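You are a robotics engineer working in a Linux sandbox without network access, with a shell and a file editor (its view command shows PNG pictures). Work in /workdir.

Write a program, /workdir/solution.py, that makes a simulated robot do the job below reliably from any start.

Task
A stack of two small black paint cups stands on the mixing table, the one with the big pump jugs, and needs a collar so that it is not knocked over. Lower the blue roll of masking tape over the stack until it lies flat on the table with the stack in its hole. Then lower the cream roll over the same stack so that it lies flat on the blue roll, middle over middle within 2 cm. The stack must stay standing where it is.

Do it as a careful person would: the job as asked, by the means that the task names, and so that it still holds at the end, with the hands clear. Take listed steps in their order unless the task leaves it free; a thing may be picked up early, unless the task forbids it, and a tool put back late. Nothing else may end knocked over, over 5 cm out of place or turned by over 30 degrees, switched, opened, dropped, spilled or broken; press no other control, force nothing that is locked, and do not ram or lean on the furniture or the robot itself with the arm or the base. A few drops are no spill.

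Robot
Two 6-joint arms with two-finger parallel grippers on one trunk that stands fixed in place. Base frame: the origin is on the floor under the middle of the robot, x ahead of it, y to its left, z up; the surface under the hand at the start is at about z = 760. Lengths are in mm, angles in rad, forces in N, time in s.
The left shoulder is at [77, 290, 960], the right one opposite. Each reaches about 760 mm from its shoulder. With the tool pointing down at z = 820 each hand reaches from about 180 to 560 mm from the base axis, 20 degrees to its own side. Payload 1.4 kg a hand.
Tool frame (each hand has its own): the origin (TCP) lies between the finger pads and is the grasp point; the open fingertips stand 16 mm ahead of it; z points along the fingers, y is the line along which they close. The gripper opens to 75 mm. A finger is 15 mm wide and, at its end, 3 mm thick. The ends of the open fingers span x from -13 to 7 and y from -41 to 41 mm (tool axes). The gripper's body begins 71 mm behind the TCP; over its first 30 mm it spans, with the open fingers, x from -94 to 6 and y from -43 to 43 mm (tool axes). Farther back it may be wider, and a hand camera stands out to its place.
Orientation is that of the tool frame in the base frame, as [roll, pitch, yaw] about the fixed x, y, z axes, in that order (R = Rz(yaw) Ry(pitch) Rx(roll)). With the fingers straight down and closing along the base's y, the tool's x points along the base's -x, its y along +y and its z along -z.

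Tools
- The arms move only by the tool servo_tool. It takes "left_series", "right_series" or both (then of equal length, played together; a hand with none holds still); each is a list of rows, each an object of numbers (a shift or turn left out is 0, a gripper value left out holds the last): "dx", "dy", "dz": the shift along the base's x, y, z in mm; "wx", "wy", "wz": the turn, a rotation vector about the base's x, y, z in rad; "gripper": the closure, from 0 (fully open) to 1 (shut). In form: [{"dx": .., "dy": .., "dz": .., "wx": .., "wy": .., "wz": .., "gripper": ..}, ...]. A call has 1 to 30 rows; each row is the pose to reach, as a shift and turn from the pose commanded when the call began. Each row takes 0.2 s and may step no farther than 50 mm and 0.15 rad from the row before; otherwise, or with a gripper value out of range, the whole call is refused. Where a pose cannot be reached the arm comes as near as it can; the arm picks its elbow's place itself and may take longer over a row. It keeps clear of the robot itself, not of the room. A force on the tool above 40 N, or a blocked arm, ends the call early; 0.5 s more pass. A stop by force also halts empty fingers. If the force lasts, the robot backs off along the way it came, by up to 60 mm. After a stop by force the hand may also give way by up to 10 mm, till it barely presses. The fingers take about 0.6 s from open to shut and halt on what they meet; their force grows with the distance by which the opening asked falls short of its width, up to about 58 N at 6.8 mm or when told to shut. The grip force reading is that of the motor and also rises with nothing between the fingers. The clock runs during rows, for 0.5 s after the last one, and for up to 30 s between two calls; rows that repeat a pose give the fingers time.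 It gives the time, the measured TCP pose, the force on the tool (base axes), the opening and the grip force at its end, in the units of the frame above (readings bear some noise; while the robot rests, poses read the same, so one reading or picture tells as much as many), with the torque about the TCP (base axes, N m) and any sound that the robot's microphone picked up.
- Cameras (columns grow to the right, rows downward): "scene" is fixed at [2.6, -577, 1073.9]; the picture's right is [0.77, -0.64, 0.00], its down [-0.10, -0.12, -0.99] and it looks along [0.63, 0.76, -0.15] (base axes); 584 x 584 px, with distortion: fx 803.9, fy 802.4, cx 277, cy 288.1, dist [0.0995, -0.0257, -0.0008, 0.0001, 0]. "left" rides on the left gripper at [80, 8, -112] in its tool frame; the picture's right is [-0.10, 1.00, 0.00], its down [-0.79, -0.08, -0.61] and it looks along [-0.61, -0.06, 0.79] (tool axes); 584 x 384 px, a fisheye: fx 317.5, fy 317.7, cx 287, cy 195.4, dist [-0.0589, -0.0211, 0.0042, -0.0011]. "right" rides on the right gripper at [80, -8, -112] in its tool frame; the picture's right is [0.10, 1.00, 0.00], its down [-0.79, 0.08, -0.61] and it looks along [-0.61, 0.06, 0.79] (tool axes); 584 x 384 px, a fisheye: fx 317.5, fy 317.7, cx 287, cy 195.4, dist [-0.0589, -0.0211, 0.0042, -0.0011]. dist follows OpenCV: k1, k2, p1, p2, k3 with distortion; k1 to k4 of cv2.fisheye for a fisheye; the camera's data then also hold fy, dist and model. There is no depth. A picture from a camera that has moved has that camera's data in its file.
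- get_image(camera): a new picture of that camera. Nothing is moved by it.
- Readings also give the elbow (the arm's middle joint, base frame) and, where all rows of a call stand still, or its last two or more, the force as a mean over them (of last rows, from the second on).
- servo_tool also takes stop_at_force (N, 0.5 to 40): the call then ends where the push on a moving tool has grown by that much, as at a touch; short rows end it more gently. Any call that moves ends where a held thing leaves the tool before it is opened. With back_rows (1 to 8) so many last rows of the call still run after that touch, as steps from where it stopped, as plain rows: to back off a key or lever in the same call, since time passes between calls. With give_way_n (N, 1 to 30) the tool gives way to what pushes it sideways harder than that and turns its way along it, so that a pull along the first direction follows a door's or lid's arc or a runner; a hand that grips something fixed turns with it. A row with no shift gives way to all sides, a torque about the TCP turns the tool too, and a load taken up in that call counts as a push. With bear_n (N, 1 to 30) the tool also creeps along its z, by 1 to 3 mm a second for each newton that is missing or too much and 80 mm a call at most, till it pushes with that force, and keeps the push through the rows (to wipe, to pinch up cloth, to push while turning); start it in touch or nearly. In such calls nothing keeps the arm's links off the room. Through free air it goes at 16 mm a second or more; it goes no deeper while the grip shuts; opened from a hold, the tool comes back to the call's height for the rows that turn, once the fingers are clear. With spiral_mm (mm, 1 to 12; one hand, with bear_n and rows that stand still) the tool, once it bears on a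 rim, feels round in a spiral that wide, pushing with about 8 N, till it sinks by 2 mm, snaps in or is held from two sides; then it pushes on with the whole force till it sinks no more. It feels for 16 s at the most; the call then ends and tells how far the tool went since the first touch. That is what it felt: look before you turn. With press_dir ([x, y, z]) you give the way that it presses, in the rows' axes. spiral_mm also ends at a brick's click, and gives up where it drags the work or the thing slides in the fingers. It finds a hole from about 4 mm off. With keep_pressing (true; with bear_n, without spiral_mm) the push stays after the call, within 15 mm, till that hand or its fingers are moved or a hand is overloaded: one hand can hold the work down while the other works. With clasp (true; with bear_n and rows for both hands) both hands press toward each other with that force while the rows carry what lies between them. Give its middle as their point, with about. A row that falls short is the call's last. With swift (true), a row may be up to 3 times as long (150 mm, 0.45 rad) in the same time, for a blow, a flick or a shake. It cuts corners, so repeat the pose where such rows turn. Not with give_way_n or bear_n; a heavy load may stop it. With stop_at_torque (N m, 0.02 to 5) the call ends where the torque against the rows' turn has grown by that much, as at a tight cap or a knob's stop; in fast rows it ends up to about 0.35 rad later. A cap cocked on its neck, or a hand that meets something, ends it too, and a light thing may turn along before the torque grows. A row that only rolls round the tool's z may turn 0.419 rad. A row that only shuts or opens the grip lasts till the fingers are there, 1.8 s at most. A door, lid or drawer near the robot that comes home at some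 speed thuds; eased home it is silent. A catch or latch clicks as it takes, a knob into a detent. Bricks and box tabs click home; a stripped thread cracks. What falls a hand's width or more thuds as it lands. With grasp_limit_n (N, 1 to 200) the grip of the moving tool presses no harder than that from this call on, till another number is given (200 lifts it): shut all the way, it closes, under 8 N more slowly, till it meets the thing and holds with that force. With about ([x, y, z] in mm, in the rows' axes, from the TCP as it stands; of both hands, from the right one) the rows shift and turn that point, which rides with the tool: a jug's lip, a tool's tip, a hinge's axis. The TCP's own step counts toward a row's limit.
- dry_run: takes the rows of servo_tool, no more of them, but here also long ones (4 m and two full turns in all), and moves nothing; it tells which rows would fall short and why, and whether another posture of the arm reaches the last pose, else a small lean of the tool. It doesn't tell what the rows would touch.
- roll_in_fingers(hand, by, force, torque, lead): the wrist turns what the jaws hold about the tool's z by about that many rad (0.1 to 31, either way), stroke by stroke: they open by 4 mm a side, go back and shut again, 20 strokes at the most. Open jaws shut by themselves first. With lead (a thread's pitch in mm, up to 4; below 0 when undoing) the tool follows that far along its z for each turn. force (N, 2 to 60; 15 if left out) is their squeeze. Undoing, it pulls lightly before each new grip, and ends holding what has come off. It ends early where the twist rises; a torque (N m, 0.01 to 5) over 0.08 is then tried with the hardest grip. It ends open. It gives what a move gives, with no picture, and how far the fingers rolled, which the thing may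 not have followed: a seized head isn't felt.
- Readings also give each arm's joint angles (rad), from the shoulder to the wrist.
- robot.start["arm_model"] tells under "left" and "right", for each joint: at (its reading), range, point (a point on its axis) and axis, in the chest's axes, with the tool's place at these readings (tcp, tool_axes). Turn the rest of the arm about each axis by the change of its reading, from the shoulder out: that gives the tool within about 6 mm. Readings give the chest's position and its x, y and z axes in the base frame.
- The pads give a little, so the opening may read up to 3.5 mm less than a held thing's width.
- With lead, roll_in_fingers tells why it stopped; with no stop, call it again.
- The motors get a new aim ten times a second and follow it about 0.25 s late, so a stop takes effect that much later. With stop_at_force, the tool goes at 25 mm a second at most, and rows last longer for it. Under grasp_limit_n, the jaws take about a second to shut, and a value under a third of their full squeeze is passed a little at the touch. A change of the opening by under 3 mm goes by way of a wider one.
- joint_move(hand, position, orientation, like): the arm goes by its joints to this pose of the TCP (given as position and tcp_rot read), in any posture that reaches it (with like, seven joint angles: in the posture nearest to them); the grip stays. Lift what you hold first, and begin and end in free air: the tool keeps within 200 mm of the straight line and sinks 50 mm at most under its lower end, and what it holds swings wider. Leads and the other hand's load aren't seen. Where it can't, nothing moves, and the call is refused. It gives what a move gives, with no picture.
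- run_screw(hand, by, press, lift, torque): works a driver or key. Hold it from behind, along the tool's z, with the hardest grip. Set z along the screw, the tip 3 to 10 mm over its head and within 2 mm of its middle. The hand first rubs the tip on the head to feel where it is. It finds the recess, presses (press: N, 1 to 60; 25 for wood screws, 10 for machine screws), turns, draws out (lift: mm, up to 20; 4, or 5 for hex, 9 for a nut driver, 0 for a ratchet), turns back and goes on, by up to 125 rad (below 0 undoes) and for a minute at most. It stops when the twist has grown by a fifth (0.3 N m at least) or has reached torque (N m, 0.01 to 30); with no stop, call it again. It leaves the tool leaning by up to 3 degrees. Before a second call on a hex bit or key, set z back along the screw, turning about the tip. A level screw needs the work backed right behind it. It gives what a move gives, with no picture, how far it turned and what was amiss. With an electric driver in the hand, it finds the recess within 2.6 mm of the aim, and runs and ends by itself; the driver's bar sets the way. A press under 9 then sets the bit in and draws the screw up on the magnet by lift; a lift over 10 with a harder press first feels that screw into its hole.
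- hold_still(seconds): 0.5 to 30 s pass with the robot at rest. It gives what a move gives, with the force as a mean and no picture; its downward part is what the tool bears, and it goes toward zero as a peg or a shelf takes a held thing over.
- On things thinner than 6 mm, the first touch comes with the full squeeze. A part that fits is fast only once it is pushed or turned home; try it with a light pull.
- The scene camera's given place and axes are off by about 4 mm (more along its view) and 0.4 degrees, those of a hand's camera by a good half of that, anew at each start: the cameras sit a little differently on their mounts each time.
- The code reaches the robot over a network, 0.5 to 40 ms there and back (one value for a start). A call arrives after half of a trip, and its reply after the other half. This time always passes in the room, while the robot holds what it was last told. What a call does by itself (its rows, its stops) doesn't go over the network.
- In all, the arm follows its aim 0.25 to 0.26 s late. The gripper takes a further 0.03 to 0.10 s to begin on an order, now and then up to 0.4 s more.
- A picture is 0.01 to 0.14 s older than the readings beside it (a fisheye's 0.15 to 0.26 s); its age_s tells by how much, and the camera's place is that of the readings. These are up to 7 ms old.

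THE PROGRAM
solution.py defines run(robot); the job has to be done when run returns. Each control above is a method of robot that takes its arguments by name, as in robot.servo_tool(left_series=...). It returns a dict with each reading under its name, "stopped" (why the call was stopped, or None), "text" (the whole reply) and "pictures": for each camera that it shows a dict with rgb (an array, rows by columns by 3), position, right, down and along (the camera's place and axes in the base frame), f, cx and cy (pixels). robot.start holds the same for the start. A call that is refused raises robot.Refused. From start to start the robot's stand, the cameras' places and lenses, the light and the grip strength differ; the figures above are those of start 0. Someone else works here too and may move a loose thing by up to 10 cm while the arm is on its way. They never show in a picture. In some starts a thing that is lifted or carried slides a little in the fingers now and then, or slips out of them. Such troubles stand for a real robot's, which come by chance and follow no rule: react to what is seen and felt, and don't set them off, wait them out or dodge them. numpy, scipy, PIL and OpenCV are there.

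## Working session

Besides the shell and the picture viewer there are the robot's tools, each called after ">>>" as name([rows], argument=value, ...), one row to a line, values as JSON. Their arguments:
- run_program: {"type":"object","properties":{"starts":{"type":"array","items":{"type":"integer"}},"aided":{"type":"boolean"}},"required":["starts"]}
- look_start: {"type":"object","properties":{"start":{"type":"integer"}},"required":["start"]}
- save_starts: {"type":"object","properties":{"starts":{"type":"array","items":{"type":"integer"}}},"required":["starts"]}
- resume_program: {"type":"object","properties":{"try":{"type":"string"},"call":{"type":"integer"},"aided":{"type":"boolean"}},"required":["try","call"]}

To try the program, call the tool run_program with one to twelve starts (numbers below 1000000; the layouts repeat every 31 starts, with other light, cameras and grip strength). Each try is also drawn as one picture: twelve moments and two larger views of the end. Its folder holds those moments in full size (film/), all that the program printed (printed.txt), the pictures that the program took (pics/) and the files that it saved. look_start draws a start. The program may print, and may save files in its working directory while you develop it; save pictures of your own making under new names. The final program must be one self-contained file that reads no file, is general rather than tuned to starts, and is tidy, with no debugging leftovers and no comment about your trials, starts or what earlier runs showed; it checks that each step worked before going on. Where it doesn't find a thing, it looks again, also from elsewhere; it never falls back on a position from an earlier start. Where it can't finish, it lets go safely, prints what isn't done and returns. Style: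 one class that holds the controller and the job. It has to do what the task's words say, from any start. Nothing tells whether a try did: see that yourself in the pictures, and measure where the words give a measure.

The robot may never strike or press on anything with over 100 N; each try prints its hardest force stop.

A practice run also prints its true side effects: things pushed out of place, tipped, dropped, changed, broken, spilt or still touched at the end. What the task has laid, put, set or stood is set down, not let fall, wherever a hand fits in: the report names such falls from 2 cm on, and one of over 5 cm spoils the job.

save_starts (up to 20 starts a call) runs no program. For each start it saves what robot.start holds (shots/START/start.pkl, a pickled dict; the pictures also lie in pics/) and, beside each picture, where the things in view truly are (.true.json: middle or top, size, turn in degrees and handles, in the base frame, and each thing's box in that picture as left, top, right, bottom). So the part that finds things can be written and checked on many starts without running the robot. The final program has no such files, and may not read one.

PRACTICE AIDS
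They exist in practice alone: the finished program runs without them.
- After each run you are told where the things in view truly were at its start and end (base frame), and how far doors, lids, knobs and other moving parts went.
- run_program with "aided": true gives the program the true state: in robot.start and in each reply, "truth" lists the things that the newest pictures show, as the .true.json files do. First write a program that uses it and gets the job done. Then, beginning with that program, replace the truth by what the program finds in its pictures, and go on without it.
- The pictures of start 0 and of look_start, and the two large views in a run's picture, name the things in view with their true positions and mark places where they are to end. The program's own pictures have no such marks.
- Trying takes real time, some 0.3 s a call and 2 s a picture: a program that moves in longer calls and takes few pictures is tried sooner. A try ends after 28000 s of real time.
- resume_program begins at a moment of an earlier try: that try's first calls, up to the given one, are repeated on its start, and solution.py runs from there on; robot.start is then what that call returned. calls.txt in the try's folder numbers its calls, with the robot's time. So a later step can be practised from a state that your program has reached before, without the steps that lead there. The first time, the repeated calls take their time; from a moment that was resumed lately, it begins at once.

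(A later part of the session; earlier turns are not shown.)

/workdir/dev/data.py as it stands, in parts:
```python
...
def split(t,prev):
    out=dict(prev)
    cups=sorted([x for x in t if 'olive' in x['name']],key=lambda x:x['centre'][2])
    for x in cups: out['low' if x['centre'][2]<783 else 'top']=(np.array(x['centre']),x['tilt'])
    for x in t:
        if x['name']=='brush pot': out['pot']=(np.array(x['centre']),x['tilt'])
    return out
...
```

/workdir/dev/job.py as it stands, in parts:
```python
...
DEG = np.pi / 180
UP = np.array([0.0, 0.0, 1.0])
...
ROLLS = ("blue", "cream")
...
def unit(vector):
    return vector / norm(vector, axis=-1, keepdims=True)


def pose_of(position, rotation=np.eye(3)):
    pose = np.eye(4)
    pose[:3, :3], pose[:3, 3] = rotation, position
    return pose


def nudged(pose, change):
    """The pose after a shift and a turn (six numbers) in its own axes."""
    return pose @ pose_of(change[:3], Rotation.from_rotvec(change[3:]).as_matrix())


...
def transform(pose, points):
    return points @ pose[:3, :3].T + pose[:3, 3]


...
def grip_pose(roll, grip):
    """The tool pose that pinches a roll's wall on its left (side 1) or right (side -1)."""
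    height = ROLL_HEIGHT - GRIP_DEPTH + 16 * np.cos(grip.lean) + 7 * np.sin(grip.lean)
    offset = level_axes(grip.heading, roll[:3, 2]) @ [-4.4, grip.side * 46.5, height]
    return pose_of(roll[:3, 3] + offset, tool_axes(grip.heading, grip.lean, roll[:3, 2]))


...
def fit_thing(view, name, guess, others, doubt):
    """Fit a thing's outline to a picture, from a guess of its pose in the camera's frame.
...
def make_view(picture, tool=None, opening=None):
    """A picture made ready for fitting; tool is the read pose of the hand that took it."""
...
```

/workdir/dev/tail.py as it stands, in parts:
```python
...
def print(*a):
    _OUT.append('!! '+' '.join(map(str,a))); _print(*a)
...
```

```bash
cd /workdir && ls runs/036_start60009/pics | head -150 | tr '\n' ' '; echo; cat runs/036_start60009/pics/$(ls runs/036_start60009/pics | grep json | sed -n 40p); ls dev | tr '\n' ' '; cat dev/tail.py
```

```text
000_left.json 000_left.png 000_right.json 000_right.png 000_scene.json 000_scene.png 002_scene.json 002_scene.png 003_left.json 003_left.png 004_right.json 004_right.png 008_left.json 008_left.png 010_left.json 010_left.png 013_left.json 013_left.png 015_left.json 015_left.png 017_left.json 017_left.png 020_left.json 020_left.png 022_left.json 022_left.png 027_left.json 027_left.png 029_left.json 029_left.png 032_left.json 032_left.png 033_right.json 033_right.png 034_scene.json 034_scene.png 036_left.json 036_left.png 038_left.json 038_left.png 041_left.json 041_left.png 043_left.json 043_left.png 045_left.json 045_left.png 048_left.json 048_left.png 050_left.json 050_left.png 052_left.json 052_left.png 055_left.json 055_left.png 057_left.json 057_left.png 067_left.json 067_left.png 071_scene.json 071_scene.png 072_left.json 072_left.png 073_right.json 073_right.png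 076_left.json 076_left.png 078_left.json 078_left.png 081_left.json 081_left.png 083_left.json 083_left.png 086_left.json 086_left.png 093_left.json 093_left.png 097_scene.json 097_scene.png 098_left.json 098_left.png 099_right.json 099_right.png 102_left.json 102_left.png 105_left.json 105_left.png 107_left.json 107_left.png 109_left.json 109_left.png 111_left.json 111_left.png 114_left.json 114_left.png 116_left.json 116_left.png 124_left.json 124_left.png 127_scene.json 127_scene.png 128_left.json 128_left.png 129_right.json 129_right.png 132_left.json 132_left.png 134_left.json 134_left.png 136_left.json 136_left.png 138_left.json 138_left.png 141_left.json 141_left.png 148_left.json 148_left.png 152_scene.json 152_scene.png 153_left.json 153_left.png 154_right.json 154_right.png 157_left.json 157_left.png 159_left.json 159_left.png 161_left.json 161_left.png 163_left.json 163_left.png 165_left.json 165_left.png 173_left.json 173_left.png 177_scene.json 177_scene.png 178_left.json 178_left.png 179_right.json 179_right.png 181_left.json 181_left.png 184_left.json 184_left.png 186_left.json 186_left.png 188_left.json 188_left.png 190_left.json 190_left.png 
{"position": [200.6, 429.7, 1034.0], "right": [0.7569, 0.6513, 0.0557], "down": [0.1039, -0.204, 0.9734], "along": [0.6453, -0.7309, -0.2221], "f": 317.5, "cx": 287.0, "cy": 195.4, "fy": 317.7, "dist": [-0.0589, -0.0211, 0.0042, -0.0011], "model": "fisheye", "age_s": 0.193}build.sh c1.png cand_blue_cream_stack_pot.pkl ch.py crop1.py data.pkl data.py dims.py ends_027.png err.pkl ev.py exp_drop.py exp_drop2.py exp_move.py exp_resume.py fall_246913.png final_v4.py final_v5.py final_v6.py fr.py job.py kin.py m_right.png m_scene.png mont.py ov.py part1.py part1_v2.py part1_v3.py part1_v4.py part1_v5.py part1_v6.py part2.py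 part2_v1.py part2_v2.py part2_v3.py part2_v4.py part2_v5.py part2_v6.py replay.py rp.out rp.sh rp_base0.pkl rp_base1.pkl rp_v10.pkl rp_v11.pkl rp_v20.pkl rp_v21.pkl rp_v30.pkl rp_v31.pkl show.png show.py slip_50003.png summ.py t1.py t10.py t11.py t12.py t13.py t14.py t15.py t16.py t17.py t18.py t19.py t2.py t20.py t21.py t22.py t23.py t24.py t25.py t26.py t27.py t28.py t29.py t3.py t30.py t4.py t5.py t6.py t7.py t8.py t9.py tail.py tr.py truthlog.py vis0.py 

# ===== development logging (not part of the final program) =====
import pickle as _pk, traceback as _tb
_LOG=[]; _FITS=[]; _OUT=[]
_print=print
def print(*a):
    _OUT.append('!! '+' '.join(map(str,a))); _print(*a)
def _f(v,n=1): return '['+' '.join(f'{x:.{n}f}' for x in v)+']'
class _Proxy:
    def __init__(s,r): s._r=r; s.start=r.start; s.Refused=r.Refused; s.n=0; s.last=None; _LOG.append(dict(kind='start',reply={k:v for k,v in r.start.items() if k!='pictures'}))
    def __getattr__(s,name):
        fn=getattr(s._r,name)
        def call(**kw):
            rep=fn(**kw); s.n+=1; s.last=rep
            _LOG.append(dict(kind=name,n=s.n,kw=kw,reply=rep))
            if name!='get_image':
                for h in HANDS:
                    if h+'_series' in kw:
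                        row=kw[h+'_series'][-1]
                        _OUT.append(f"{s.n:3d} t{rep['t']} {h[0]} d{_f([row.get(k,0) for k in('dx','dy','dz')])} -> {rep[h+'_position']} w{rep[h+'_grip_width']} F{_f(rep[h+'_wrist_force'],0)} {rep['stopped'] or ''}"+''.join(' | '+l for l in rep['text'].split('\n') if 'reach' in l or 'sound' in l or 'heard' in l))
            return rep
        return call
_fit0=fit_thing
def fit_thing(view,name,guess,others,doubt):
    f=_fit0(view,name,guess,others,doubt)
    _FITS.append(dict(name=name,guess=guess,others=others,doubt=doubt,fit=None if f is None else dict(vars(f))))
    return f
class _Dbg(CollarJob):
    def take_view(s,c):
        s._v=super().take_view(c); s._e=_LOG[-1]; s._e.update(camera=c,anchor=s._v.anchor,opening=s._v.opening); return s._v
    def look(s,camera,*a,**k):
        _FITS.clear(); seen=super().look(camera,*a,**k); s._e['wanted']=set(a[0]) if a else set()
        e=s._e; e.update(fits=list(_FITS),seen=seen,places={n:s.place(n) for n in s.known()},cam=s.camera(s._v),tools={h:s.tool(h) for h in HANDS},holder=dict(s.holder),poses=dict(s.poses))
        txt=[]
        for n in s.known():
            fs=[f['fit'] for f in _FITS if f['name'].replace('top cup','stack').replace('sunk cup','stack')==n and f['fit']]
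            b=max(fs,key=lambda f:f['support']) if fs else None
            if n=='pot' and n not in seen: continue
            txt.append(f"{n[0].upper() if n in seen else n[0]}{'*' if n in s.holder else ''}{_f(s.place(n)[:3,3],1 if n!='pot' else 0)}"+(f"{slant(s.place(n))/DEG:.1f}d" if n in ROLLS else '')+(f"({b['support']:.2f}/{b['share']:.2f})" if b else ''))
        _OUT.append(f"{e['n']:3d} LOOK {camera} "+' '.join(txt))
        return seen
    def plan_grip(s,*a,**k):
        g=super().plan_grip(*a,**k)
        if g: _OUT.append(f"PLAN {a[0]} {g.hand} side {g.side} head {g.heading/DEG:.0f} lean {g.lean/DEG:.0f} cost {g.cost:.1f}")
        return g
    def note_grasp(s,*a): _LOG.append(dict(kind='grasp',n=-1,a=a)); super().note_grasp(*a)
    def note_release(s,*a): _LOG.append(dict(kind='release',n=-1,a=a)); super().note_release(*a)
    def line_up(s,*a):
        g=super().line_up(*a)
        _OUT.append(f"LINEUP head {g.heading/DEG:.0f} cost {g.cost:.1f}" if g else "LINEUP failed"); return g
def run(robot):
    try: _Dbg(_Proxy(robot)).run()
    except Exception: print(_tb.format_exc())
    finally:
        _pk.dump(_LOG,open('log.pkl','wb')); open('trace.txt','w').write('\n'.join(_OUT)+'\n')
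```

```bash
cd /workdir && python3 - <<'E'
from PIL import Image, ImageDraw
ns=['083','086','093','114','116','124','138','141','148','163','165','173']
W,H=438,288
im=Image.new('RGB',(W*3,H*4))
for i,n in enumerate(ns):
    p=Image.open(f'runs/036_start60009/pics/{n}_left.png').convert('RGB').resize((W,H))
    ImageDraw.Draw(p).text((4,4),n,fill='yellow')
    im.paste(p,((i%3)*W,(i//3)*H))
im.save('dev/slips_60009.png')
E
```

```text
(no output)
```

View /workdir/dev/slips_60009.png

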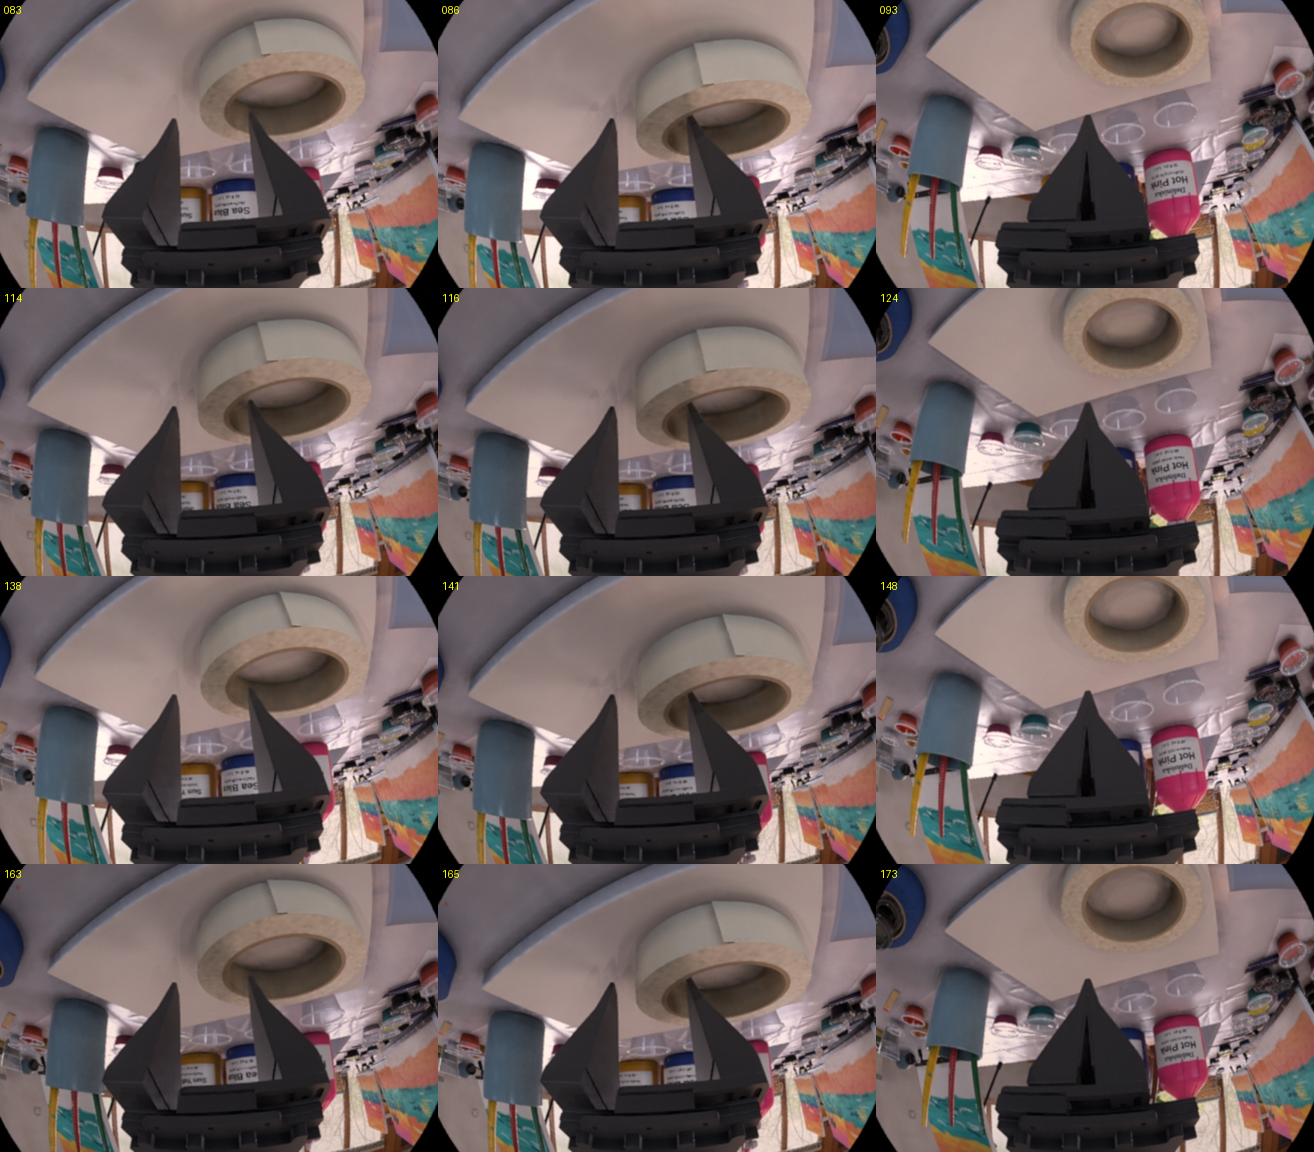

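```bash
cd /workdir && cat dev/t30.py | head -40; cat dev/replay.py | head -60; cat runs/036_start60009/pics/086_left.json; echo; cat runs/036_start60009/pics/000_left.json; cat runs/036_start60009/printed.txt
```

```text
"""when do the cups move?"""
import pickle,sys,numpy as np
for run in sys.argv[1:]:
    L=pickle.load(open(run+'/log.pkl','rb')); out=[]; prev={}
    for e in L[1:]:
        if e['kind'] in('grasp','release'): out.append(f"[{e['kind'][0].upper()} {e['a'][0]}]"); continue
        if e['kind']!='get_image':
            if e['reply']['stopped']: out.append(f"[{e['n']} STOP {e['reply']['stopped'][-75:-42]}]")
            continue
        for x in e['reply'].get('truth') or []:
            if 'olive' in x['name']:
                k='top' if x['centre'][2]>785 else 'low'; c=np.array(x['centre'][:2])
                if k in prev and np.linalg.norm(c-prev[k])>=2.5:
                    held=[f"{r[0]}*z{e['places'][r][2,3]:.0f}" for r in e['holder']]
                    out.append(f"{e['n']}:{k}{tuple(int(v) for v in c)}{held or ''}"); prev[k]=c
                prev.setdefault(k,c)
    print('==',run,' '.join(out))
"""replay logged runs through the current estimator: replay.py [-v] runs..."""
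import sys; sys.path.insert(0,'dev')
import pickle,time
import job
from job import *
class Fake:
    def __init__(s,start): s.start=start; s.cur=None
    def get_image(s,camera): return s.cur
class R(CollarJob):
    def fuse(s,view,name,fit):
        ok=super().fuse(view,name,fit)
        s.notes.append(f"{name[0]}{'+' if ok else '-GATED'}({fit.support:.2f}/{fit.share:.2f})"); return ok
    def adopt(s,view,name,fit):
        had=name in s.poses; ok=super().adopt(view,name,fit)
        if ok and had: s.notes.append(f'READOPT {name}')
        return ok
def truth_of(e,name,near):
    t=e['reply'].get('truth') or []
    if name in ROLLS: c=[np.array(x['centre'])-[0,0,12.4] for x in t if x['name']=='masking tape']
    elif name=='stack': c=[np.array([*x['centre'][:2],760]) for x in t if 'olive' in x['name'] and x['centre'][2]>783]
    else: c=[np.array([*x['centre'][:2],760]) for x in t if x['name']=='brush pot']
    return min(c,key=lambda x:norm(x-near),default=None)
def replay(run,cb):
    L=pickle.load(open(run+'/log.pkl','rb')); F=Fake(L[0]['reply']); J=R(F)
    for e in L[1:]:
        if e['kind']=='grasp': J.note_grasp(*e['a'])
        elif e['kind']=='release':
            if e['a'][0] in J.holder: J.note_release(*e['a'])
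        elif e['kind']=='servo_tool':
            before={h:J.read_pose(h) for h in HANDS}; J.reading=e['reply']
            for h in HANDS:
                rows=e['kw'].get(h+'_series')
                if rows and 'dx' in rows[0]: J.note_move(h,difference(before[h],J.read_pose(h)))
        elif e['kind']=='get_image':
            F.cur=e['reply']; J.notes=[]; seen=J.look(e['camera'],e['wanted']); cb(J,e,seen)
if __name__=='__main__':
    for run in [a for a in sys.argv[1:] if a[0]!='-']:
        out=[]; worst={n:0 for n in THINGS}
        def cb(J,e,seen):
            errs=[]
            for n in J.known():
                t=truth_of(e,n,J.place(n)[:3,3])
                if t is not None and n in seen:
                    d=J.place(n)[:3,3]-t; worst[n]=max(worst[n],norm(d)); errs.append(f"{n[0]}{np.round(d).astype(int)}")
            line=f"{e['n']} {e['camera']} {' '.join(J.notes)} | {' '.join(errs)}"
            miss=e['wanted']-seen-{'pot'}
            if '-v' in sys.argv or 'GATED' in line or 'READ' in line: out.append('   '+line)
        replay(run,cb); print(run,' '.join(f'{n[0]} {w:.0f}' for n,w in worst.items())); print('\n'.join(out),flush=True) if out else None
{"position": [439.1, 123.5, 854.3], "right": [0.4468, 0.894, 0.035], "down": [0.3336, -0.2028, 0.9207], "along": [0.8301, -0.3996, -0.3888], "f": 317.5, "cx": 287.0, "cy": 195.4, "fy": 317.7, "dist": [-0.0589, -0.0211, 0.0042, -0.0011], "model": "fisheye", "age_s": 0.187}
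{"position": [218.3, 157.3, 1076.1], "right": [0.096, 0.9953, -0.0033], "down": [0.7886, -0.0741, 0.6104], "along": [0.6074, -0.0612, -0.7921], "f": 317.5, "cx": 287.0, "cy": 195.4, "fy": 317.7, "dist": [-0.0589, -0.0211, 0.0042, -0.0011], "model": "fisheye", "age_s": 0.187}The cream roll slipped out of the fingers.
The cream roll slipped out of the fingers.
The cream roll slipped out of the fingers.
The cream roll slipped out of the fingers.
Done: both rolls lie flat round the stack.
```

```bash
cd /workdir && cat > dev/t31.py <<'E'
"""roll pose in the tool frame in the last picture before each grasp"""
import sys; sys.path.insert(0,'dev')
import json,glob,pickle
from job import *
from PIL import Image
S=pickle.load(open(sorted(glob.glob('shots/*/start.pkl'))[0],'rb'))
tool=pose_of(S['left_position'],Rotation.from_euler('xyz',S['left_tcp_rot']).as_matrix())
MOUNT=make_view(S['pictures']['left'],tool,75).mount
def load(p):
    d=json.load(open(p[:-4]+'.json')); d['rgb']=np.array(Image.open(p).convert('RGB')); return d
def fit(p,opening,names=ROLLS):
    d=load(p); v=make_view(d); t=v.anchor@inv(MOUNT); v=make_view(d,t,opening)
    best=None
    for name in names:
      for lean in (25,31,37,43,49):
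        for side in (1,-1):
            g=SimpleNamespace(lean=lean*DEG,heading=0,side=side)
            guess=inv(MOUNT)@inv(grip_pose(np.eye(4),g))
            f=fit_thing(v,name,guess,{},np.array([6,6,6,5*DEG,5*DEG]))
            if f and (not best or f.support>best[0].support): best=(f,name)
    f,name=best; T=inv(MOUNT@f.pose)   # tool in roll frame
    tips=transform(T,np.array([[-8,0,16],[7,0,16],[0,0,0]]))
    lean=np.degrees(np.arccos(-T[2,2])); 
    out=unit(T[:3,3]*[1,1,0]); along=np.cross(UP,out)
    skew=np.degrees(np.arcsin(T[:3,1]@along)); roll=np.degrees(np.arcsin(T[2,1]))
    return f"{name} sup {f.support:.2f} depth {25-tips[:2,2].min():.1f} r {norm(tips[2,:2]):.1f} lean {lean:.0f} skew {skew:.1f} roll {roll:.1f}"
for run in sys.argv[1:]:
    calls=[l.split() for l in open(run+'/calls.txt')]
    pics=[p for p in sorted(glob.glob(run+'/pics/*.png')) if '/000_' not in p]
    k=0; seq=[]
    for c in calls:
        if c[3]=='get_image': seq.append((c[0],float(c[1]),pics[k])); k+=1
        else: seq.append((c[0],float(c[1]),None))
    print(run,open(run+'/printed.txt').read().count('slipped'))
    for i in range(4,len(seq)-5):
        if all(seq[i-j][2] and 'left' in seq[i-j][2] for j in (0,2,4)) and not seq[i+1][2] and not seq[i+2][2]:
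            n=next(j for j in range(1,40) if i+j>=len(seq) or seq[i+j][2])-1
            r=fit(seq[i][2],46)
            nxt=fit(seq[i+n+1][2],18) if i+n+1<len(seq) and 'left' in seq[i+n+1][2] and n<7 else ''
            if n<7: print('  ',seq[i][0],r,f'| {n} moves',[round(seq[i+j][1]-seq[i+j-1][1],1) for j in range(1,n+1)],nxt)
E
python3 dev/t31.py runs/036_start600{01,02,03,04,05,06,07,08,09,10,11,12}
```

```text
runs/036_start60001 0
   14 blue sup 0.81 depth 15.1 r 47.1 lean 34 skew -7.4 roll 0.2 | 3 moves [2.3, 2.1, 1.3] blue sup 0.84 depth 16.2 r 45.1 lean 34 skew -8.6 roll -0.2
   69 cream sup 0.72 depth 17.0 r 46.3 lean 31 skew -7.5 roll -0.1 | 3 moves [1.8, 2.1, 1.3] cream sup 0.82 depth 17.4 r 44.9 lean 31 skew -8.0 roll -0.2
runs/036_start60002 1
   14 blue sup 0.83 depth 15.4 r 45.1 lean 31 skew -7.7 roll 0.6 | 6 moves [2.0, 2.1, 0.8, 1.3, 1.2, 1.1] cream sup 0.13 depth 17.1 r 48.5 lean 37 skew -3.8 roll 2.1
   36 blue sup 0.89 depth 15.7 r 46.7 lean 34 skew -7.2 roll -0.2 | 3 moves [1.8, 2.2, 1.3] blue sup 0.79 depth 15.7 r 46.1 lean 34 skew -2.5 roll -0.8
   89 cream sup 0.85 depth 16.9 r 45.3 lean 31 skew -6.3 roll 0.1 | 3 moves [1.8, 2.2, 1.3] cream sup 0.92 depth 17.6 r 46.3 lean 31 skew -1.8 roll -0.2
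runs/036_start60003 2
   14 blue sup 0.83 depth 17.2 r 45.4 lean 37 skew -7.4 roll 0.1 | 3 moves [2.2, 2.1, 1.4] blue sup 0.81 depth 19.2 r 46.6 lean 37 skew -3.4 roll -1.0
   67 cream sup 0.78 depth 16.3 r 45.0 lean 34 skew -6.3 roll 0.2 | 6 moves [2.0, 2.1, 0.8, 1.3, 1.1, 1.2] cream sup 0.13 depth 23.6 r 50.2 lean 43 skew 5.7 roll 5.4
   89 cream sup 0.88 depth 15.9 r 47.4 lean 31 skew -6.9 roll -0.2 | 4 moves [1.8, 2.1, 1.3, 1.0] cream sup 0.18 depth 21.6 r 51.1 lean 47 skew -1.5 roll -0.0
   108 cream sup 0.82 depth 15.0 r 45.2 lean 31 skew -4.8 roll -0.2 | 3 moves [1.8, 2.1, 1.3] cream sup 0.93 depth 5.6 r 47.5 lean 28 skew -6.2 roll 0.2
runs/036_start60004 0
   16 blue sup 0.82 depth 18.8 r 46.7 lean 34 skew -6.8 roll 0.1 | 3 moves [2.0, 2.1, 1.4] blue sup 0.94 depth 4.5 r 44.7 lean 23 skew -13.7 roll 3.2
   73 cream sup 0.79 depth 16.8 r 45.9 lean 31 skew -5.5 roll 0.1 | 3 moves [3.2, 2.1, 1.3] cream sup 0.88 depth 19.5 r 43.1 lean 31 skew -8.5 roll -0.5
runs/036_start60005 1
   14 blue sup 0.85 depth 17.5 r 46.8 lean 31 skew -8.0 roll 0.0 | 5 moves [1.8, 2.3, 1.4, 1.1, 1.1] cream sup 0.13 depth 18.6 r 49.2 lean 49 skew 4.9 roll -1.2
   35 blue sup 0.86 depth 15.1 r 46.7 lean 31 skew -7.7 roll 0.3 | 3 moves [2.1, 2.2, 1.3] blue sup 0.91 depth 16.5 r 46.4 lean 31 skew -3.0 roll 0.1
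   88 cream sup 0.87 depth 14.6 r 46.4 lean 31 skew -6.1 roll 0.1 | 3 moves [1.8, 2.1, 1.3] cream sup 0.92 depth 15.8 r 46.4 lean 31 skew -3.0 roll -0.3
runs/036_start60006 0
   14 blue sup 0.81 depth 15.1 r 47.0 lean 34 skew -8.5 roll -0.0 | 3 moves [2.1, 2.1, 1.4] blue sup 0.87 depth 16.1 r 43.8 lean 34 skew -8.6 roll 0.1
   69 cream sup 0.82 depth 17.5 r 45.2 lean 31 skew -8.9 roll 0.0 | 3 moves [1.8, 2.1, 1.4] cream sup 0.89 depth 19.0 r 43.6 lean 31 skew -7.4 roll -0.5
runs/036_start60007 0
   14 blue sup 0.84 depth 14.6 r 47.9 lean 31 skew -3.8 roll 0.3 | 3 moves [2.1, 2.1, 1.4] blue sup 0.89 depth 15.1 r 44.4 lean 31 skew -9.0 roll -0.5
   67 cream sup 0.74 depth 17.5 r 46.4 lean 31 skew -9.0 roll 0.1 | 3 moves [2.9, 2.1, 1.4] cream sup 0.91 depth 6.5 r 44.5 lean 28 skew -8.8 roll 0.1
runs/036_start60008 0
   14 blue sup 0.86 depth 14.1 r 45.3 lean 31 skew -5.2 roll 0.5 | 3 moves [1.9, 2.1, 1.4] blue sup 0.90 depth 16.6 r 46.8 lean 31 skew -8.3 roll -0.2
   67 cream sup 0.76 depth 17.3 r 46.1 lean 31 skew -9.0 roll 0.1 | 3 moves [1.7, 2.1, 1.4] cream sup 0.92 depth 17.4 r 46.7 lean 31 skew -7.8 roll -0.1
runs/036_start60009 4
   18 blue sup 0.85 depth 16.6 r 48.1 lean 31 skew -4.5 roll 0.5 | 3 moves [2.1, 2.1, 1.3] blue sup 0.96 depth 8.5 r 44.0 lean 21 skew -9.6 roll -0.8
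   71 cream sup 0.73 depth 16.6 r 45.5 lean 31 skew -8.0 roll 0.3 | 5 moves [2.9, 2.3, 1.4, 1.1, 1.1] cream sup 0.15 depth 14.2 r 50.8 lean 39 skew -4.6 roll -1.3
   96 cream sup 0.78 depth 15.9 r 45.4 lean 31 skew -7.8 roll 0.3 | 6 moves [1.7, 2.2, 1.3, 0.7, 1.1, 1.1] cream sup 0.16 depth 15.4 r 44.4 lean 43 skew -8.3 roll -1.5
   118 cream sup 0.74 depth 16.7 r 46.3 lean 31 skew -7.8 roll 0.3 | 6 moves [2.9, 2.1, 0.9, 1.3, 1.1, 1.2] cream sup 0.17 depth 18.8 r 51.6 lean 40 skew -0.8 roll 0.2
   140 cream sup 0.73 depth 15.6 r 45.2 lean 31 skew -7.2 roll -0.1 | 6 moves [3.3, 2.2, 0.6, 1.3, 1.2, 1.1] cream sup 0.17 depth 19.4 r 49.7 lean 40 skew 0.7 roll -0.6
   164 cream sup 0.68 depth 17.2 r 46.4 lean 31 skew -7.0 roll 0.0 | 3 moves [3.1, 2.1, 1.3] cream sup 0.85 depth 18.4 r 43.8 lean 31 skew -8.4 roll -0.2
runs/036_start60010 0
   14 blue sup 0.83 depth 14.6 r 45.4 lean 34 skew -7.1 roll 0.5 | 3 moves [1.8, 2.2, 1.3] blue sup 0.84 depth 16.0 r 47.0 lean 34 skew -1.6 roll -0.3
   67 cream sup 0.79 depth 13.6 r 46.3 lean 32 skew -4.7 roll 0.1 | 3 moves [1.9, 2.2, 1.3] cream sup 0.88 depth 14.3 r 46.9 lean 31 skew -2.3 roll -0.2
runs/036_start60011 1
   14 blue sup 0.85 depth 14.5 r 45.7 lean 31 skew -8.2 roll 0.0 | 6 moves [2.0, 2.1, 0.7, 1.3, 1.2, 1.1] cream sup 0.15 depth 19.0 r 57.3 lean 50 skew 4.7 roll 0.3
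   36 blue sup 0.85 depth 13.5 r 46.1 lean 31 skew -5.5 roll -0.0 | 3 moves [1.9, 2.1, 1.3] blue sup 0.93 depth 14.8 r 45.8 lean 31 skew -6.7 roll -0.3
   91 cream sup 0.74 depth 16.4 r 45.2 lean 31 skew -5.7 roll 0.2 | 3 moves [3.0, 2.1, 1.3] cream sup 0.87 depth 17.5 r 45.7 lean 31 skew -4.9 roll 0.0
runs/036_start60012 2
   14 blue sup 0.84 depth 15.7 r 47.2 lean 31 skew -6.8 roll 0.2 | 3 moves [2.2, 2.2, 1.3] blue sup 0.88 depth 18.9 r 46.5 lean 31 skew -6.2 roll 0.1
   67 cream sup 0.86 depth 16.9 r 45.3 lean 31 skew -6.7 roll 0.1 | 6 moves [1.7, 2.2, 0.7, 1.3, 1.2, 1.1] cream sup 0.15 depth 17.3 r 47.6 lean 40 skew -5.9 roll -0.2
   89 cream sup 0.83 depth 16.5 r 44.3 lean 31 skew -8.0 roll 0.4 | 6 moves [1.8, 2.1, 1.0, 1.3, 1.1, 1.2] cream sup 0.15 depth 19.5 r 44.5 lean 41 skew -0.8 roll -0.1
   111 cream sup 0.82 depth 14.7 r 46.5 lean 31 skew -7.6 roll 0.2 | 3 moves [1.9, 2.2, 1.3] cream sup 0.85 depth 18.4 r 46.3 lean 31 skew -5.9 roll -0.5
```

```bash
cd /workdir && diff <(sed -n '/def pick/,/def carry(/p' dev/final_v5.py) <(sed -n '/def pick/,/def carry(/p' dev/final_v6.py); for r in runs/0{2[0-9],3[0-6]}_start*; do v=other; for k in 4 5 6; do cmp -s $r/solution.py dev/final_v$k.py && v=v$k; done; echo "$r $v $(wc -l < $r/calls.txt)"; done | grep -v other | awk '{printf "%s %s %s; ", substr($1,6), $2, $3} END{print ""}'
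```

```text
2,3c2,12
<         """Take a roll by its wall; False if it has gone from its place or was missed."""
<         hand, planned = grip.hand, self.place(roll)
---
>         """Take a roll by its wall; False if it has gone from its place or was missed.
> 
>         Where the stack is in the hole, the jaws come in narrow and leaning away from the cups.
>         """
>         hand, planned, snug = grip.hand, self.place(roll), self.round_stack(roll)
>         opening, leeway, stride = (SNUG_OPENING, 1.5, 9) if snug else (GRIP_OPENING, 4, 18)
>         tilt = snug * np.interp(self.spare_room(roll, grip), (0, 7), (RELEASE_TILT, 0))
>         jutting = snug * max(TABLE_Z + STACK_HEIGHT - ROLL_HEIGHT - planned[2, 3], 0)
> 
>         def target():
>             return leaning_out(grip_pose(self.place(roll), grip), self.place(roll), tilt)
8,10c17,19
<         for shift in APPROACH:
<             target = shifted(grip_pose(self.place(roll), grip), grip_axes(grip) @ shift)
<             if not self.travel(hand, target, GRIP_OPENING) or not still_there():
---
>         for shift in APPROACH + jutting * UP:
>             stop = shifted(target(), grip_axes(grip) @ shift)
>             if not self.travel(hand, stop, opening) or not still_there():
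12,15c21,24
<         for _ in range(12):
<             gap = difference(self.tool(hand), grip_pose(self.place(roll), grip))
<             lined_up = norm(gap[:2]) < 4
<             if lined_up and -gap[2] < 2:
---
>         for _ in range(25):
>             gap = difference(self.tool(hand), target())
>             lined_up = norm(gap[:2]) < 4 and abs(gap[:3] @ grip_axes(grip)[:, 1]) < leeway
>             if norm(gap[:2]) < 4 and -gap[2] < 2:
17,18c26,27
<             down = np.clip(-gap[2] - (0 if lined_up else GRIP_DEPTH + 8), 0, 18)
<             if not self.step(hand, gap, down) or not still_there():
---
>             down = np.clip(-gap[2] - (0 if lined_up else GRIP_DEPTH + jutting + 8), 0, stride)
>             if not self.step(hand, gap, down) or self.lag(hand) > BLOCKED_LAG or not still_there():
24c33
<             self.set_opening(hand, GRIP_OPENING)
---
>             self.set_opening(hand, opening)
40,43c49,60
<     def lift(self, roll):
<         """Raise the held roll till it clears the stack."""
<         hand = self.holder[roll]
<         self.rise(hand, self.tool(hand)[2, 3] + self.shortfall(roll))
---
>     def lift(self, roll, grip):
>         """Raise the held roll till it clears the stack; off the stack it goes in watched steps."""
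>         hand = grip.hand
>         for _ in range(15):
>             if apart(self.place(roll), self.seat(roll)) > 25 or self.shortfall(roll) < HEADROOM - 4:
>                 break
>             if not self.in_hand(roll):
>                 return False
>             way_up = self.carrying_pose(roll, grip, self.way_down(roll, grip))
>             self.step(hand, difference(self.tool(hand), way_up), -9 - max(self.lag(hand), 0))
>         if self.holding(hand):
>             self.rise(hand, self.tool(hand)[2, 3] + self.shortfall(roll))
021_start100 v4 131; 021_start101 v4 102; 021_start102 v4 104; 021_start103 v4 106; 021_start104 v4 104; 021_start105 v4 115; 021_start106 v4 174; 021_start107 v4 106; 021_start108 v4 102; 021_start109 v4 104; 022_start10085 v4 126; 022_start1201 v4 104; 022_start21198 v4 148; 022_start2314 v4 104; 022_start32211 v4 122; 022_start3427 v4 123; 022_start43324 v4 104; 022_start4530 v4 121; 022_start5643 v4 103; 022_start6756 v4 102; 022_start7869 v4 102; 022_start8972 v4 108; 027_start50003 v5 125; 027_start50006 v5 104; 027_start50008 v5 106; 027_start50009 v5 104; 027_start50021 v5 110; 027_start50022 v5 107; 027_start50024 v5 104; 027_start50025 v5 106; 027_start50027 v5 106; 027_start50030 v5 106; 027_start50031 v5 104; 027_start50033 v5 106; 028_start135892 v5 ; 028_start61417 v5 ; 028_start72538 v5 ; 028_start83659 v5 ; 029_start50041 v5 104; 029_start50075 v5 108; 030_start135892 v5 106; 030_start246913 v5 78; 030_start357024 v5 106; 030_start468145 v5 128; 030_start579266 v5 104; 030_start61417 v5 106; 030_start680387 v5 104; 030_start72538 v5 104; 030_start83659 v5 104; 030_start94771 v5 104; 036_start60001 v6 108; 036_start60002 v6 128; 036_start60003 v6 147; 036_start60004 v6 110; 036_start60005 v6 127; 036_start60006 v6 108; 036_start60007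 v6 104; 036_start60008 v6 104; 036_start60009 v6 201; 036_start60010 v6 104; 036_start60011 v6 128; 036_start60012 v6 150; bash: runs/028_start135892/calls.txt: No such file or directory
bash: runs/028_start61417/calls.txt: No such file or directory
bash: runs/028_start72538/calls.txt: No such file or directory
bash: runs/028_start83659/calls.txt: No such file or directory
```

```bash
cd /workdir && cat > dev/t32.py <<'E'
"""depth of the hold through each carry, from the saved pictures"""
import sys; sys.path.insert(0,'dev')
import json,glob,pickle
from job import *
from PIL import Image
from multiprocessing import Pool
S=pickle.load(open(sorted(glob.glob('shots/*/start.pkl'))[0],'rb'))
tool=pose_of(S['left_position'],Rotation.from_euler('xyz',S['left_tcp_rot']).as_matrix())
MOUNT=make_view(S['pictures']['left'],tool,75).mount
def load(p):
    d=json.load(open(p[:-4]+'.json')); d['rgb']=np.array(Image.open(p).convert('RGB')); return d
def view(p,opening):
    d=load(p); v=make_view(d); return make_view(d,v.anchor@inv(MOUNT),opening)
def best(v,names,guesses):
    fs=[(fit_thing(v,n,inv(MOUNT)@g,{},np.array([6,6,6,5*DEG,5*DEG])),n) for n in names for g in guesses]
    return max([f for f in fs if f[0]],key=lambda f:f[0].support,default=(None,None))
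def desc(f):
    T=inv(MOUNT@f.pose); tips=transform(T,np.array([[-8,0,16],[7,0,16]]))
    return f"{25-tips[:,2].min():.0f}/{np.degrees(np.arccos(-T[2,2])):.0f}"
def one(run):
    calls=[l.split() for l in open(run+'/calls.txt')]
    pics=[p for p in sorted(glob.glob(run+'/pics/*.png')) if '/000_' not in p]
    k=0; seq=[]; out=[run]
    for c in calls:
        if c[3]=='get_image': seq.append((c[0],float(c[1]),pics[k])); k+=1
        else: seq.append((c[0],float(c[1]),None))
    for i in range(4,len(seq)-5):
        if all(seq[i-j][2] and 'left' in seq[i-j][2] for j in (0,2,4)) and not seq[i+1][2] and not seq[i+2][2]:
            n=next(j for j in range(1,40) if i+j>=len(seq) or seq[i+j][2])-1
            if n>=7: continue
            f,name=best(view(seq[i][2],46),ROLLS,[inv(grip_pose(np.eye(4),SimpleNamespace(lean=l*DEG,heading=0,side=s))) for l in(28,37,46) for s in(1,-1)])
            if f.support<0.55: continue
            held=MOUNT@f.pose; line=[name,desc(f),'|']; t0=seq[i+1][1]
            for c,t,p in seq[i+1:]:
                if not p or 'left' not in p: continue
                v=view(p,18); f,_=best(v,[name],[held])
                if not f or f.support<0.7:
                    g,_=best(v,[name],[nudged(np.eye(4),np.r_[0,0,sl+12,0,sw*DEG,0])@pose_of([0,0,-12])@held for sl in(0,7) for sw in range(-27,28,9)])
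                    if g and (not f or g.support>f.support): f=g
                if not f or f.support<0.45: line.append(f'gone@{t-t0:.0f}'); break
                held=MOUNT@f.pose; line.append(desc(f))
            out.append('   '+' '.join(line))
    return '\n'.join(out)
if __name__=='__main__':
    with Pool(4) as P:
        for r in P.imap(one,sys.argv[1:]): print(r,flush=True)
E
nproc; time python3 dev/t32.py runs/036_start* runs/030_start* runs/027_start* runs/029_start* 2>&1 | tee dev/t32.out
```

```text
2
runs/036_start60001
   blue 15/34 | 16/34 16/34 16/34 16/34 16/34 16/34 16/34 16/34 16/34 16/34 16/34 16/34 16/34 gone@41
   cream 17/31 | 17/31 17/31 18/31 18/31 18/31 18/31 18/31 18/31 18/31 17/31 17/31 gone@36
runs/036_start60002
   blue 15/31 | gone@6
   blue 16/34 | 16/34 16/34 16/34 16/34 16/34 16/34 16/34 16/34 16/34 16/34 16/34 16/34 16/34 gone@42
   cream 17/31 | 18/31 18/31 17/27 17/27 17/27 17/27 17/27 17/27 17/27 17/27 17/27 gone@39
runs/036_start60003
   blue 17/37 | 19/37 18/33 18/33 18/33 18/33 18/33 18/33 18/33 18/33 18/33 18/33 18/33 18/33 gone@41
   cream 16/34 | gone@6
   cream 16/31 | gone@4
   cream 15/31 | 6/28 6/28 6/27 5/26 6/26 6/26 6/26 6/26 6/26 6/26 6/26 gone@36
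runs/036_start60004
   blue 19/34 | 5/23 4/23 4/23 4/23 4/23 4/23 4/23 4/23 4/23 4/23 4/23 4/23 4/23 4/23 gone@44
   cream 17/31 | 20/31 20/31 20/29 20/29 20/29 20/29 20/29 20/29 20/29 19/29 gone@35
runs/036_start60005
   blue 17/31 | gone@6
   blue 15/31 | 16/31 16/31 16/31 16/31 16/31 16/31 16/31 16/31 16/29 16/28 16/27 16/28 16/27 gone@40
   cream 15/31 | 16/31 15/29 15/29 15/29 15/29 15/29 15/29 15/29 15/29 15/29 15/29 gone@37
runs/036_start60006
   blue 15/34 | 16/34 16/34 16/34 16/34 16/34 16/34 16/34 16/34 16/34 16/34 16/34 16/34 16/34 16/34 gone@42
   cream 18/31 | 19/31 19/31 19/31 19/31 19/31 19/31 19/31 19/31 19/31 19/31 19/31 gone@37
runs/036_start60007
   blue 15/31 | 15/31 15/31 15/31 15/31 15/31 15/31 15/31 15/31 15/31 15/31 15/31 15/31 15/31 gone@40
   cream 18/31 | 7/28 7/28 7/28 7/28 7/28 7/28 7/28 7/28 7/28 7/28 gone@36
runs/036_start60008
   blue 14/31 | 17/31 17/31 17/31 17/31 17/31 17/31 17/31 17/31 17/31 17/31 17/31 17/31 17/31 gone@41
   cream 17/31 | 17/31 17/31 18/31 18/31 18/31 18/31 18/31 18/30 18/31 17/31 gone@35
runs/036_start60009
   blue 17/31 | 9/21 4/21 4/21 4/21 4/21 4/21 4/21 4/21 4/21 5/21 5/21 5/21 4/21 gone@40
   cream 17/31 | gone@6
   cream 16/31 | gone@6
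   cream 17/31 | gone@7
   cream 16/31 | gone@6
   cream 17/31 | 18/31 17/28 17/28 17/28 17/28 17/28 17/28 17/28 17/28 17/28 gone@34
runs/036_start60010
   blue 15/34 | 16/34 16/34 16/34 16/34 16/34 16/34 16/34 16/33 16/34 16/34 16/34 16/34 16/34 gone@42
   cream 14/32 | 14/31 14/31 14/31 14/31 15/31 14/31 14/31 14/31 14/31 14/31 gone@37
runs/036_start60011
   blue 15/31 | gone@6
   blue 14/31 | 15/31 15/31 15/31 15/31 15/31 15/31 15/31 15/31 15/31 15/31 15/31 15/31 15/31 gone@40
   cream 16/31 | 18/31 18/31 17/30 17/30 17/30 17/30 17/30 17/30 17/30 17/30 gone@35
runs/036_start60012
   blue 16/31 | 19/31 18/27 18/27 18/27 18/27 18/27 18/27 18/27 18/27 18/27 18/27 18/27 18/27 gone@42
   cream 17/31 | gone@7
   cream 16/31 | gone@7
   cream 15/31 | 18/31 18/31 19/31 18/31 18/31 19/31 19/31 19/31 18/31 18/31 18/31 gone@36
runs/030_start135892
   blue 15/34 | 15/34 15/34 15/34 15/34 15/34 15/34 15/34 15/34 15/34 15/34 15/34 15/34 15/34 gone@42
   cream 16/31 | 18/31 18/31 18/31 18/31 18/31 18/31 18/31 18/31 18/31 18/31 18/31 gone@37
runs/030_start246913
   blue 17/31 | 17/31 17/31 gone@10
   cream 18/31 | 18/31 18/31 18/31 18/31 18/31 18/31 18/31 18/31 18/31 18/31 gone@37
runs/030_start357024
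   blue 16/31 | 17/31 16/31 17/31 16/31 17/31 16/31 16/31 17/31 16/31 16/31 17/31 17/31 17/31 gone@42
   cream 16/31 | 17/31 17/31 17/31 17/31 17/31 17/31 17/31 17/31 17/31 17/31 gone@35
runs/030_start468145
   blue 15/31 | gone@4
   cream 16/31 | 16/31 16/31 16/31 16/31 16/31 16/31 16/31 16/31 16/31 16/32 16/32 gone@39
runs/030_start579266
   blue 18/37 | 18/37 18/37 18/36 18/36 18/36 18/36 18/36 18/37 18/37 18/37 18/37 18/36 18/37 gone@51
   cream 17/34 | 17/34 17/34 17/34 17/34 17/34 17/34 18/34 18/34 18/34 17/34 gone@36
runs/030_start61417
   blue 15/34 | 15/34 15/34 16/34 15/34 15/34 16/34 15/34 16/34 15/34 16/34 16/34 15/34 15/34 gone@43
   cream 18/34 | 18/34 18/34 18/34 18/34 18/34 18/34 18/34 18/34 18/34 18/34 18/34 gone@36
runs/030_start680387
   blue 15/32 | 16/32 16/32 16/31 16/31 16/31 16/31 16/31 16/31 16/31 16/32 16/31 16/31 16/31 gone@44
   cream 16/31 | 16/31 17/31 17/31 17/31 17/31 17/31 17/31 17/31 17/31 17/31 gone@35
runs/030_start72538
   blue 16/31 | 18/31 17/31 17/31 17/31 17/31 17/31 17/31 18/31 17/31 17/31 18/31 18/31 17/31 gone@46
   cream 15/31 | 17/31 17/31 17/31 17/31 17/31 17/31 17/31 17/31 17/31 17/31 gone@36
runs/030_start83659
   blue 16/34 | 17/34 17/34 17/34 17/34 17/34 17/34 17/34 17/34 17/34 17/34 17/34 17/34 17/34 gone@44
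   cream 16/32 | 17/31 17/31 17/31 17/31 17/31 17/31 17/31 17/31 17/31 17/32 gone@36
runs/030_start94771
   blue 15/34 | 16/34 16/34 16/34 16/34 16/34 16/34 16/34 16/34 16/34 16/34 16/34 16/34 16/34 gone@44
   cream 14/31 | 17/31 17/31 17/31 17/31 17/31 17/31 17/31 17/31 17/31 17/31 gone@37
runs/027_start50003
   blue 17/37 | 17/37 17/37 17/37 17/37 17/37 17/37 17/37 17/37 17/37 17/37 17/37 17/37 17/37 gone@48
   cream 19/34 | gone@6
   cream 16/31 | 16/31 16/31 16/31 16/31 16/31 16/31 16/31 16/31 16/31 16/31 gone@33
runs/027_start50006
   blue 16/37 | 17/37 18/37 18/37 18/37 18/37 17/37 18/37 17/37 17/37 17/37 18/36 17/37 17/37 gone@55
   cream 16/34 | 18/34 18/34 18/34 18/34 18/34 18/34 18/34 18/34 18/34 18/34 gone@34
runs/027_start50008
   blue 16/31 | 19/31 19/31 19/31 19/31 19/31 19/31 19/31 19/30 19/31 19/31 20/30 19/31 19/31 gone@44
   cream 15/31 | 16/31 16/31 15/30 15/30 16/30 15/30 15/30 15/30 15/30 15/30 15/30 gone@37
runs/027_start50009
   blue 16/37 | 18/37 17/34 17/34 17/34 17/34 17/34 17/34 17/34 17/34 17/34 17/34 17/34 17/34 gone@47
   cream 17/34 | 18/34 18/34 18/32 18/32 18/28 18/28 18/29 18/29 17/29 18/29 gone@34
runs/027_start50021
   blue 19/37 | 19/37 19/37 19/32 19/32 19/32 19/32 19/32 19/32 19/32 19/32 19/32 19/33 19/33 gone@45
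   cream 15/34 | 18/34 17/29 17/29 17/29 17/29 17/29 17/29 17/29 17/29 17/29 17/29 gone@36
runs/027_start50022
   blue 17/34 | 20/34 20/34 20/34 20/34 20/34 20/34 20/34 20/33 20/34 20/34 20/34 20/34 20/34 gone@45
   cream 20/30 | 20/30 20/30 20/30 20/30 20/30 20/30 20/30 20/30 21/30 20/30 20/30 gone@39
runs/027_start50024
   blue 18/37 | 19/37 18/34 18/33 18/33 18/33 18/33 18/33 18/33 18/33 18/33 17/31 17/31 gone@44
   cream 15/31 | 16/31 15/28 15/28 15/28 15/28 15/28 15/28 15/28 15/28 15/28 gone@38
runs/027_start50025
   blue 16/31 | 16/31 16/31 16/31 16/31 16/31 16/31 16/31 16/31 16/31 16/31 16/31 16/31 16/31 gone@42
   cream 15/31 | 15/31 15/31 15/31 15/31 15/31 16/31 16/31 15/31 15/31 15/31 15/31 gone@39
runs/027_start50027
   blue 16/31 | 17/29 17/29 17/29 17/29 17/29 17/29 17/29 17/29 17/29 17/29 17/29 17/29 17/29 gone@44
   cream 17/31 | 18/31 18/31 18/31 17/29 17/29 17/29 17/29 17/29 17/29 17/29 gone@37
runs/027_start50030
   blue 16/31 | 18/31 18/31 18/31 18/31 18/31 18/31 18/31 18/31 17/31 17/31 18/31 17/31 17/31 gone@45
   cream 15/31 | 16/31 15/31 15/31 15/31 15/31 16/31 15/31 16/31 15/31 15/31 15/31 gone@39
runs/027_start50031
   blue 14/31 | 15/31 15/31 15/31 15/31 15/31 15/31 15/31 15/31 15/31 15/31 15/31 15/31 15/31 gone@44
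   cream 17/31 | 17/30 18/31 18/31 18/31 18/31 18/31 18/31 18/30 18/31 18/31 gone@36
runs/027_start50033
   blue 14/31 | 17/29 17/29 17/28 17/28 17/28 17/28 17/28 17/28 17/29 17/29 17/28 17/29 17/29 gone@43
   cream 15/32 | 18/31 18/28 18/28 18/28 18/28 18/28 18/27 18/27 18/28 18/28 18/28 gone@38
runs/029_start50041
   blue 17/34 | 17/34 17/34 17/34 17/34 17/34 17/34 17/34 17/34 17/34 17/34 17/34 17/34 17/34 gone@49
   cream 16/31 | 16/31 16/31 16/31 16/31 16/31 16/31 16/31 16/31 16/31 16/31 gone@38
runs/029_start50075
   blue 17/34 | 19/34 19/34 19/34 19/34 19/34 19/34 19/34 19/34 19/34 19/34 19/34 19/34 19/34 gone@43
   cream 16/31 | 19/31 19/31 19/31 19/31 19/31 19/31 19/31 19/31 19/31 19/31 19/31 gone@38
real	2m47.388s
user	5m25.677s
sys	0m1.583s
```

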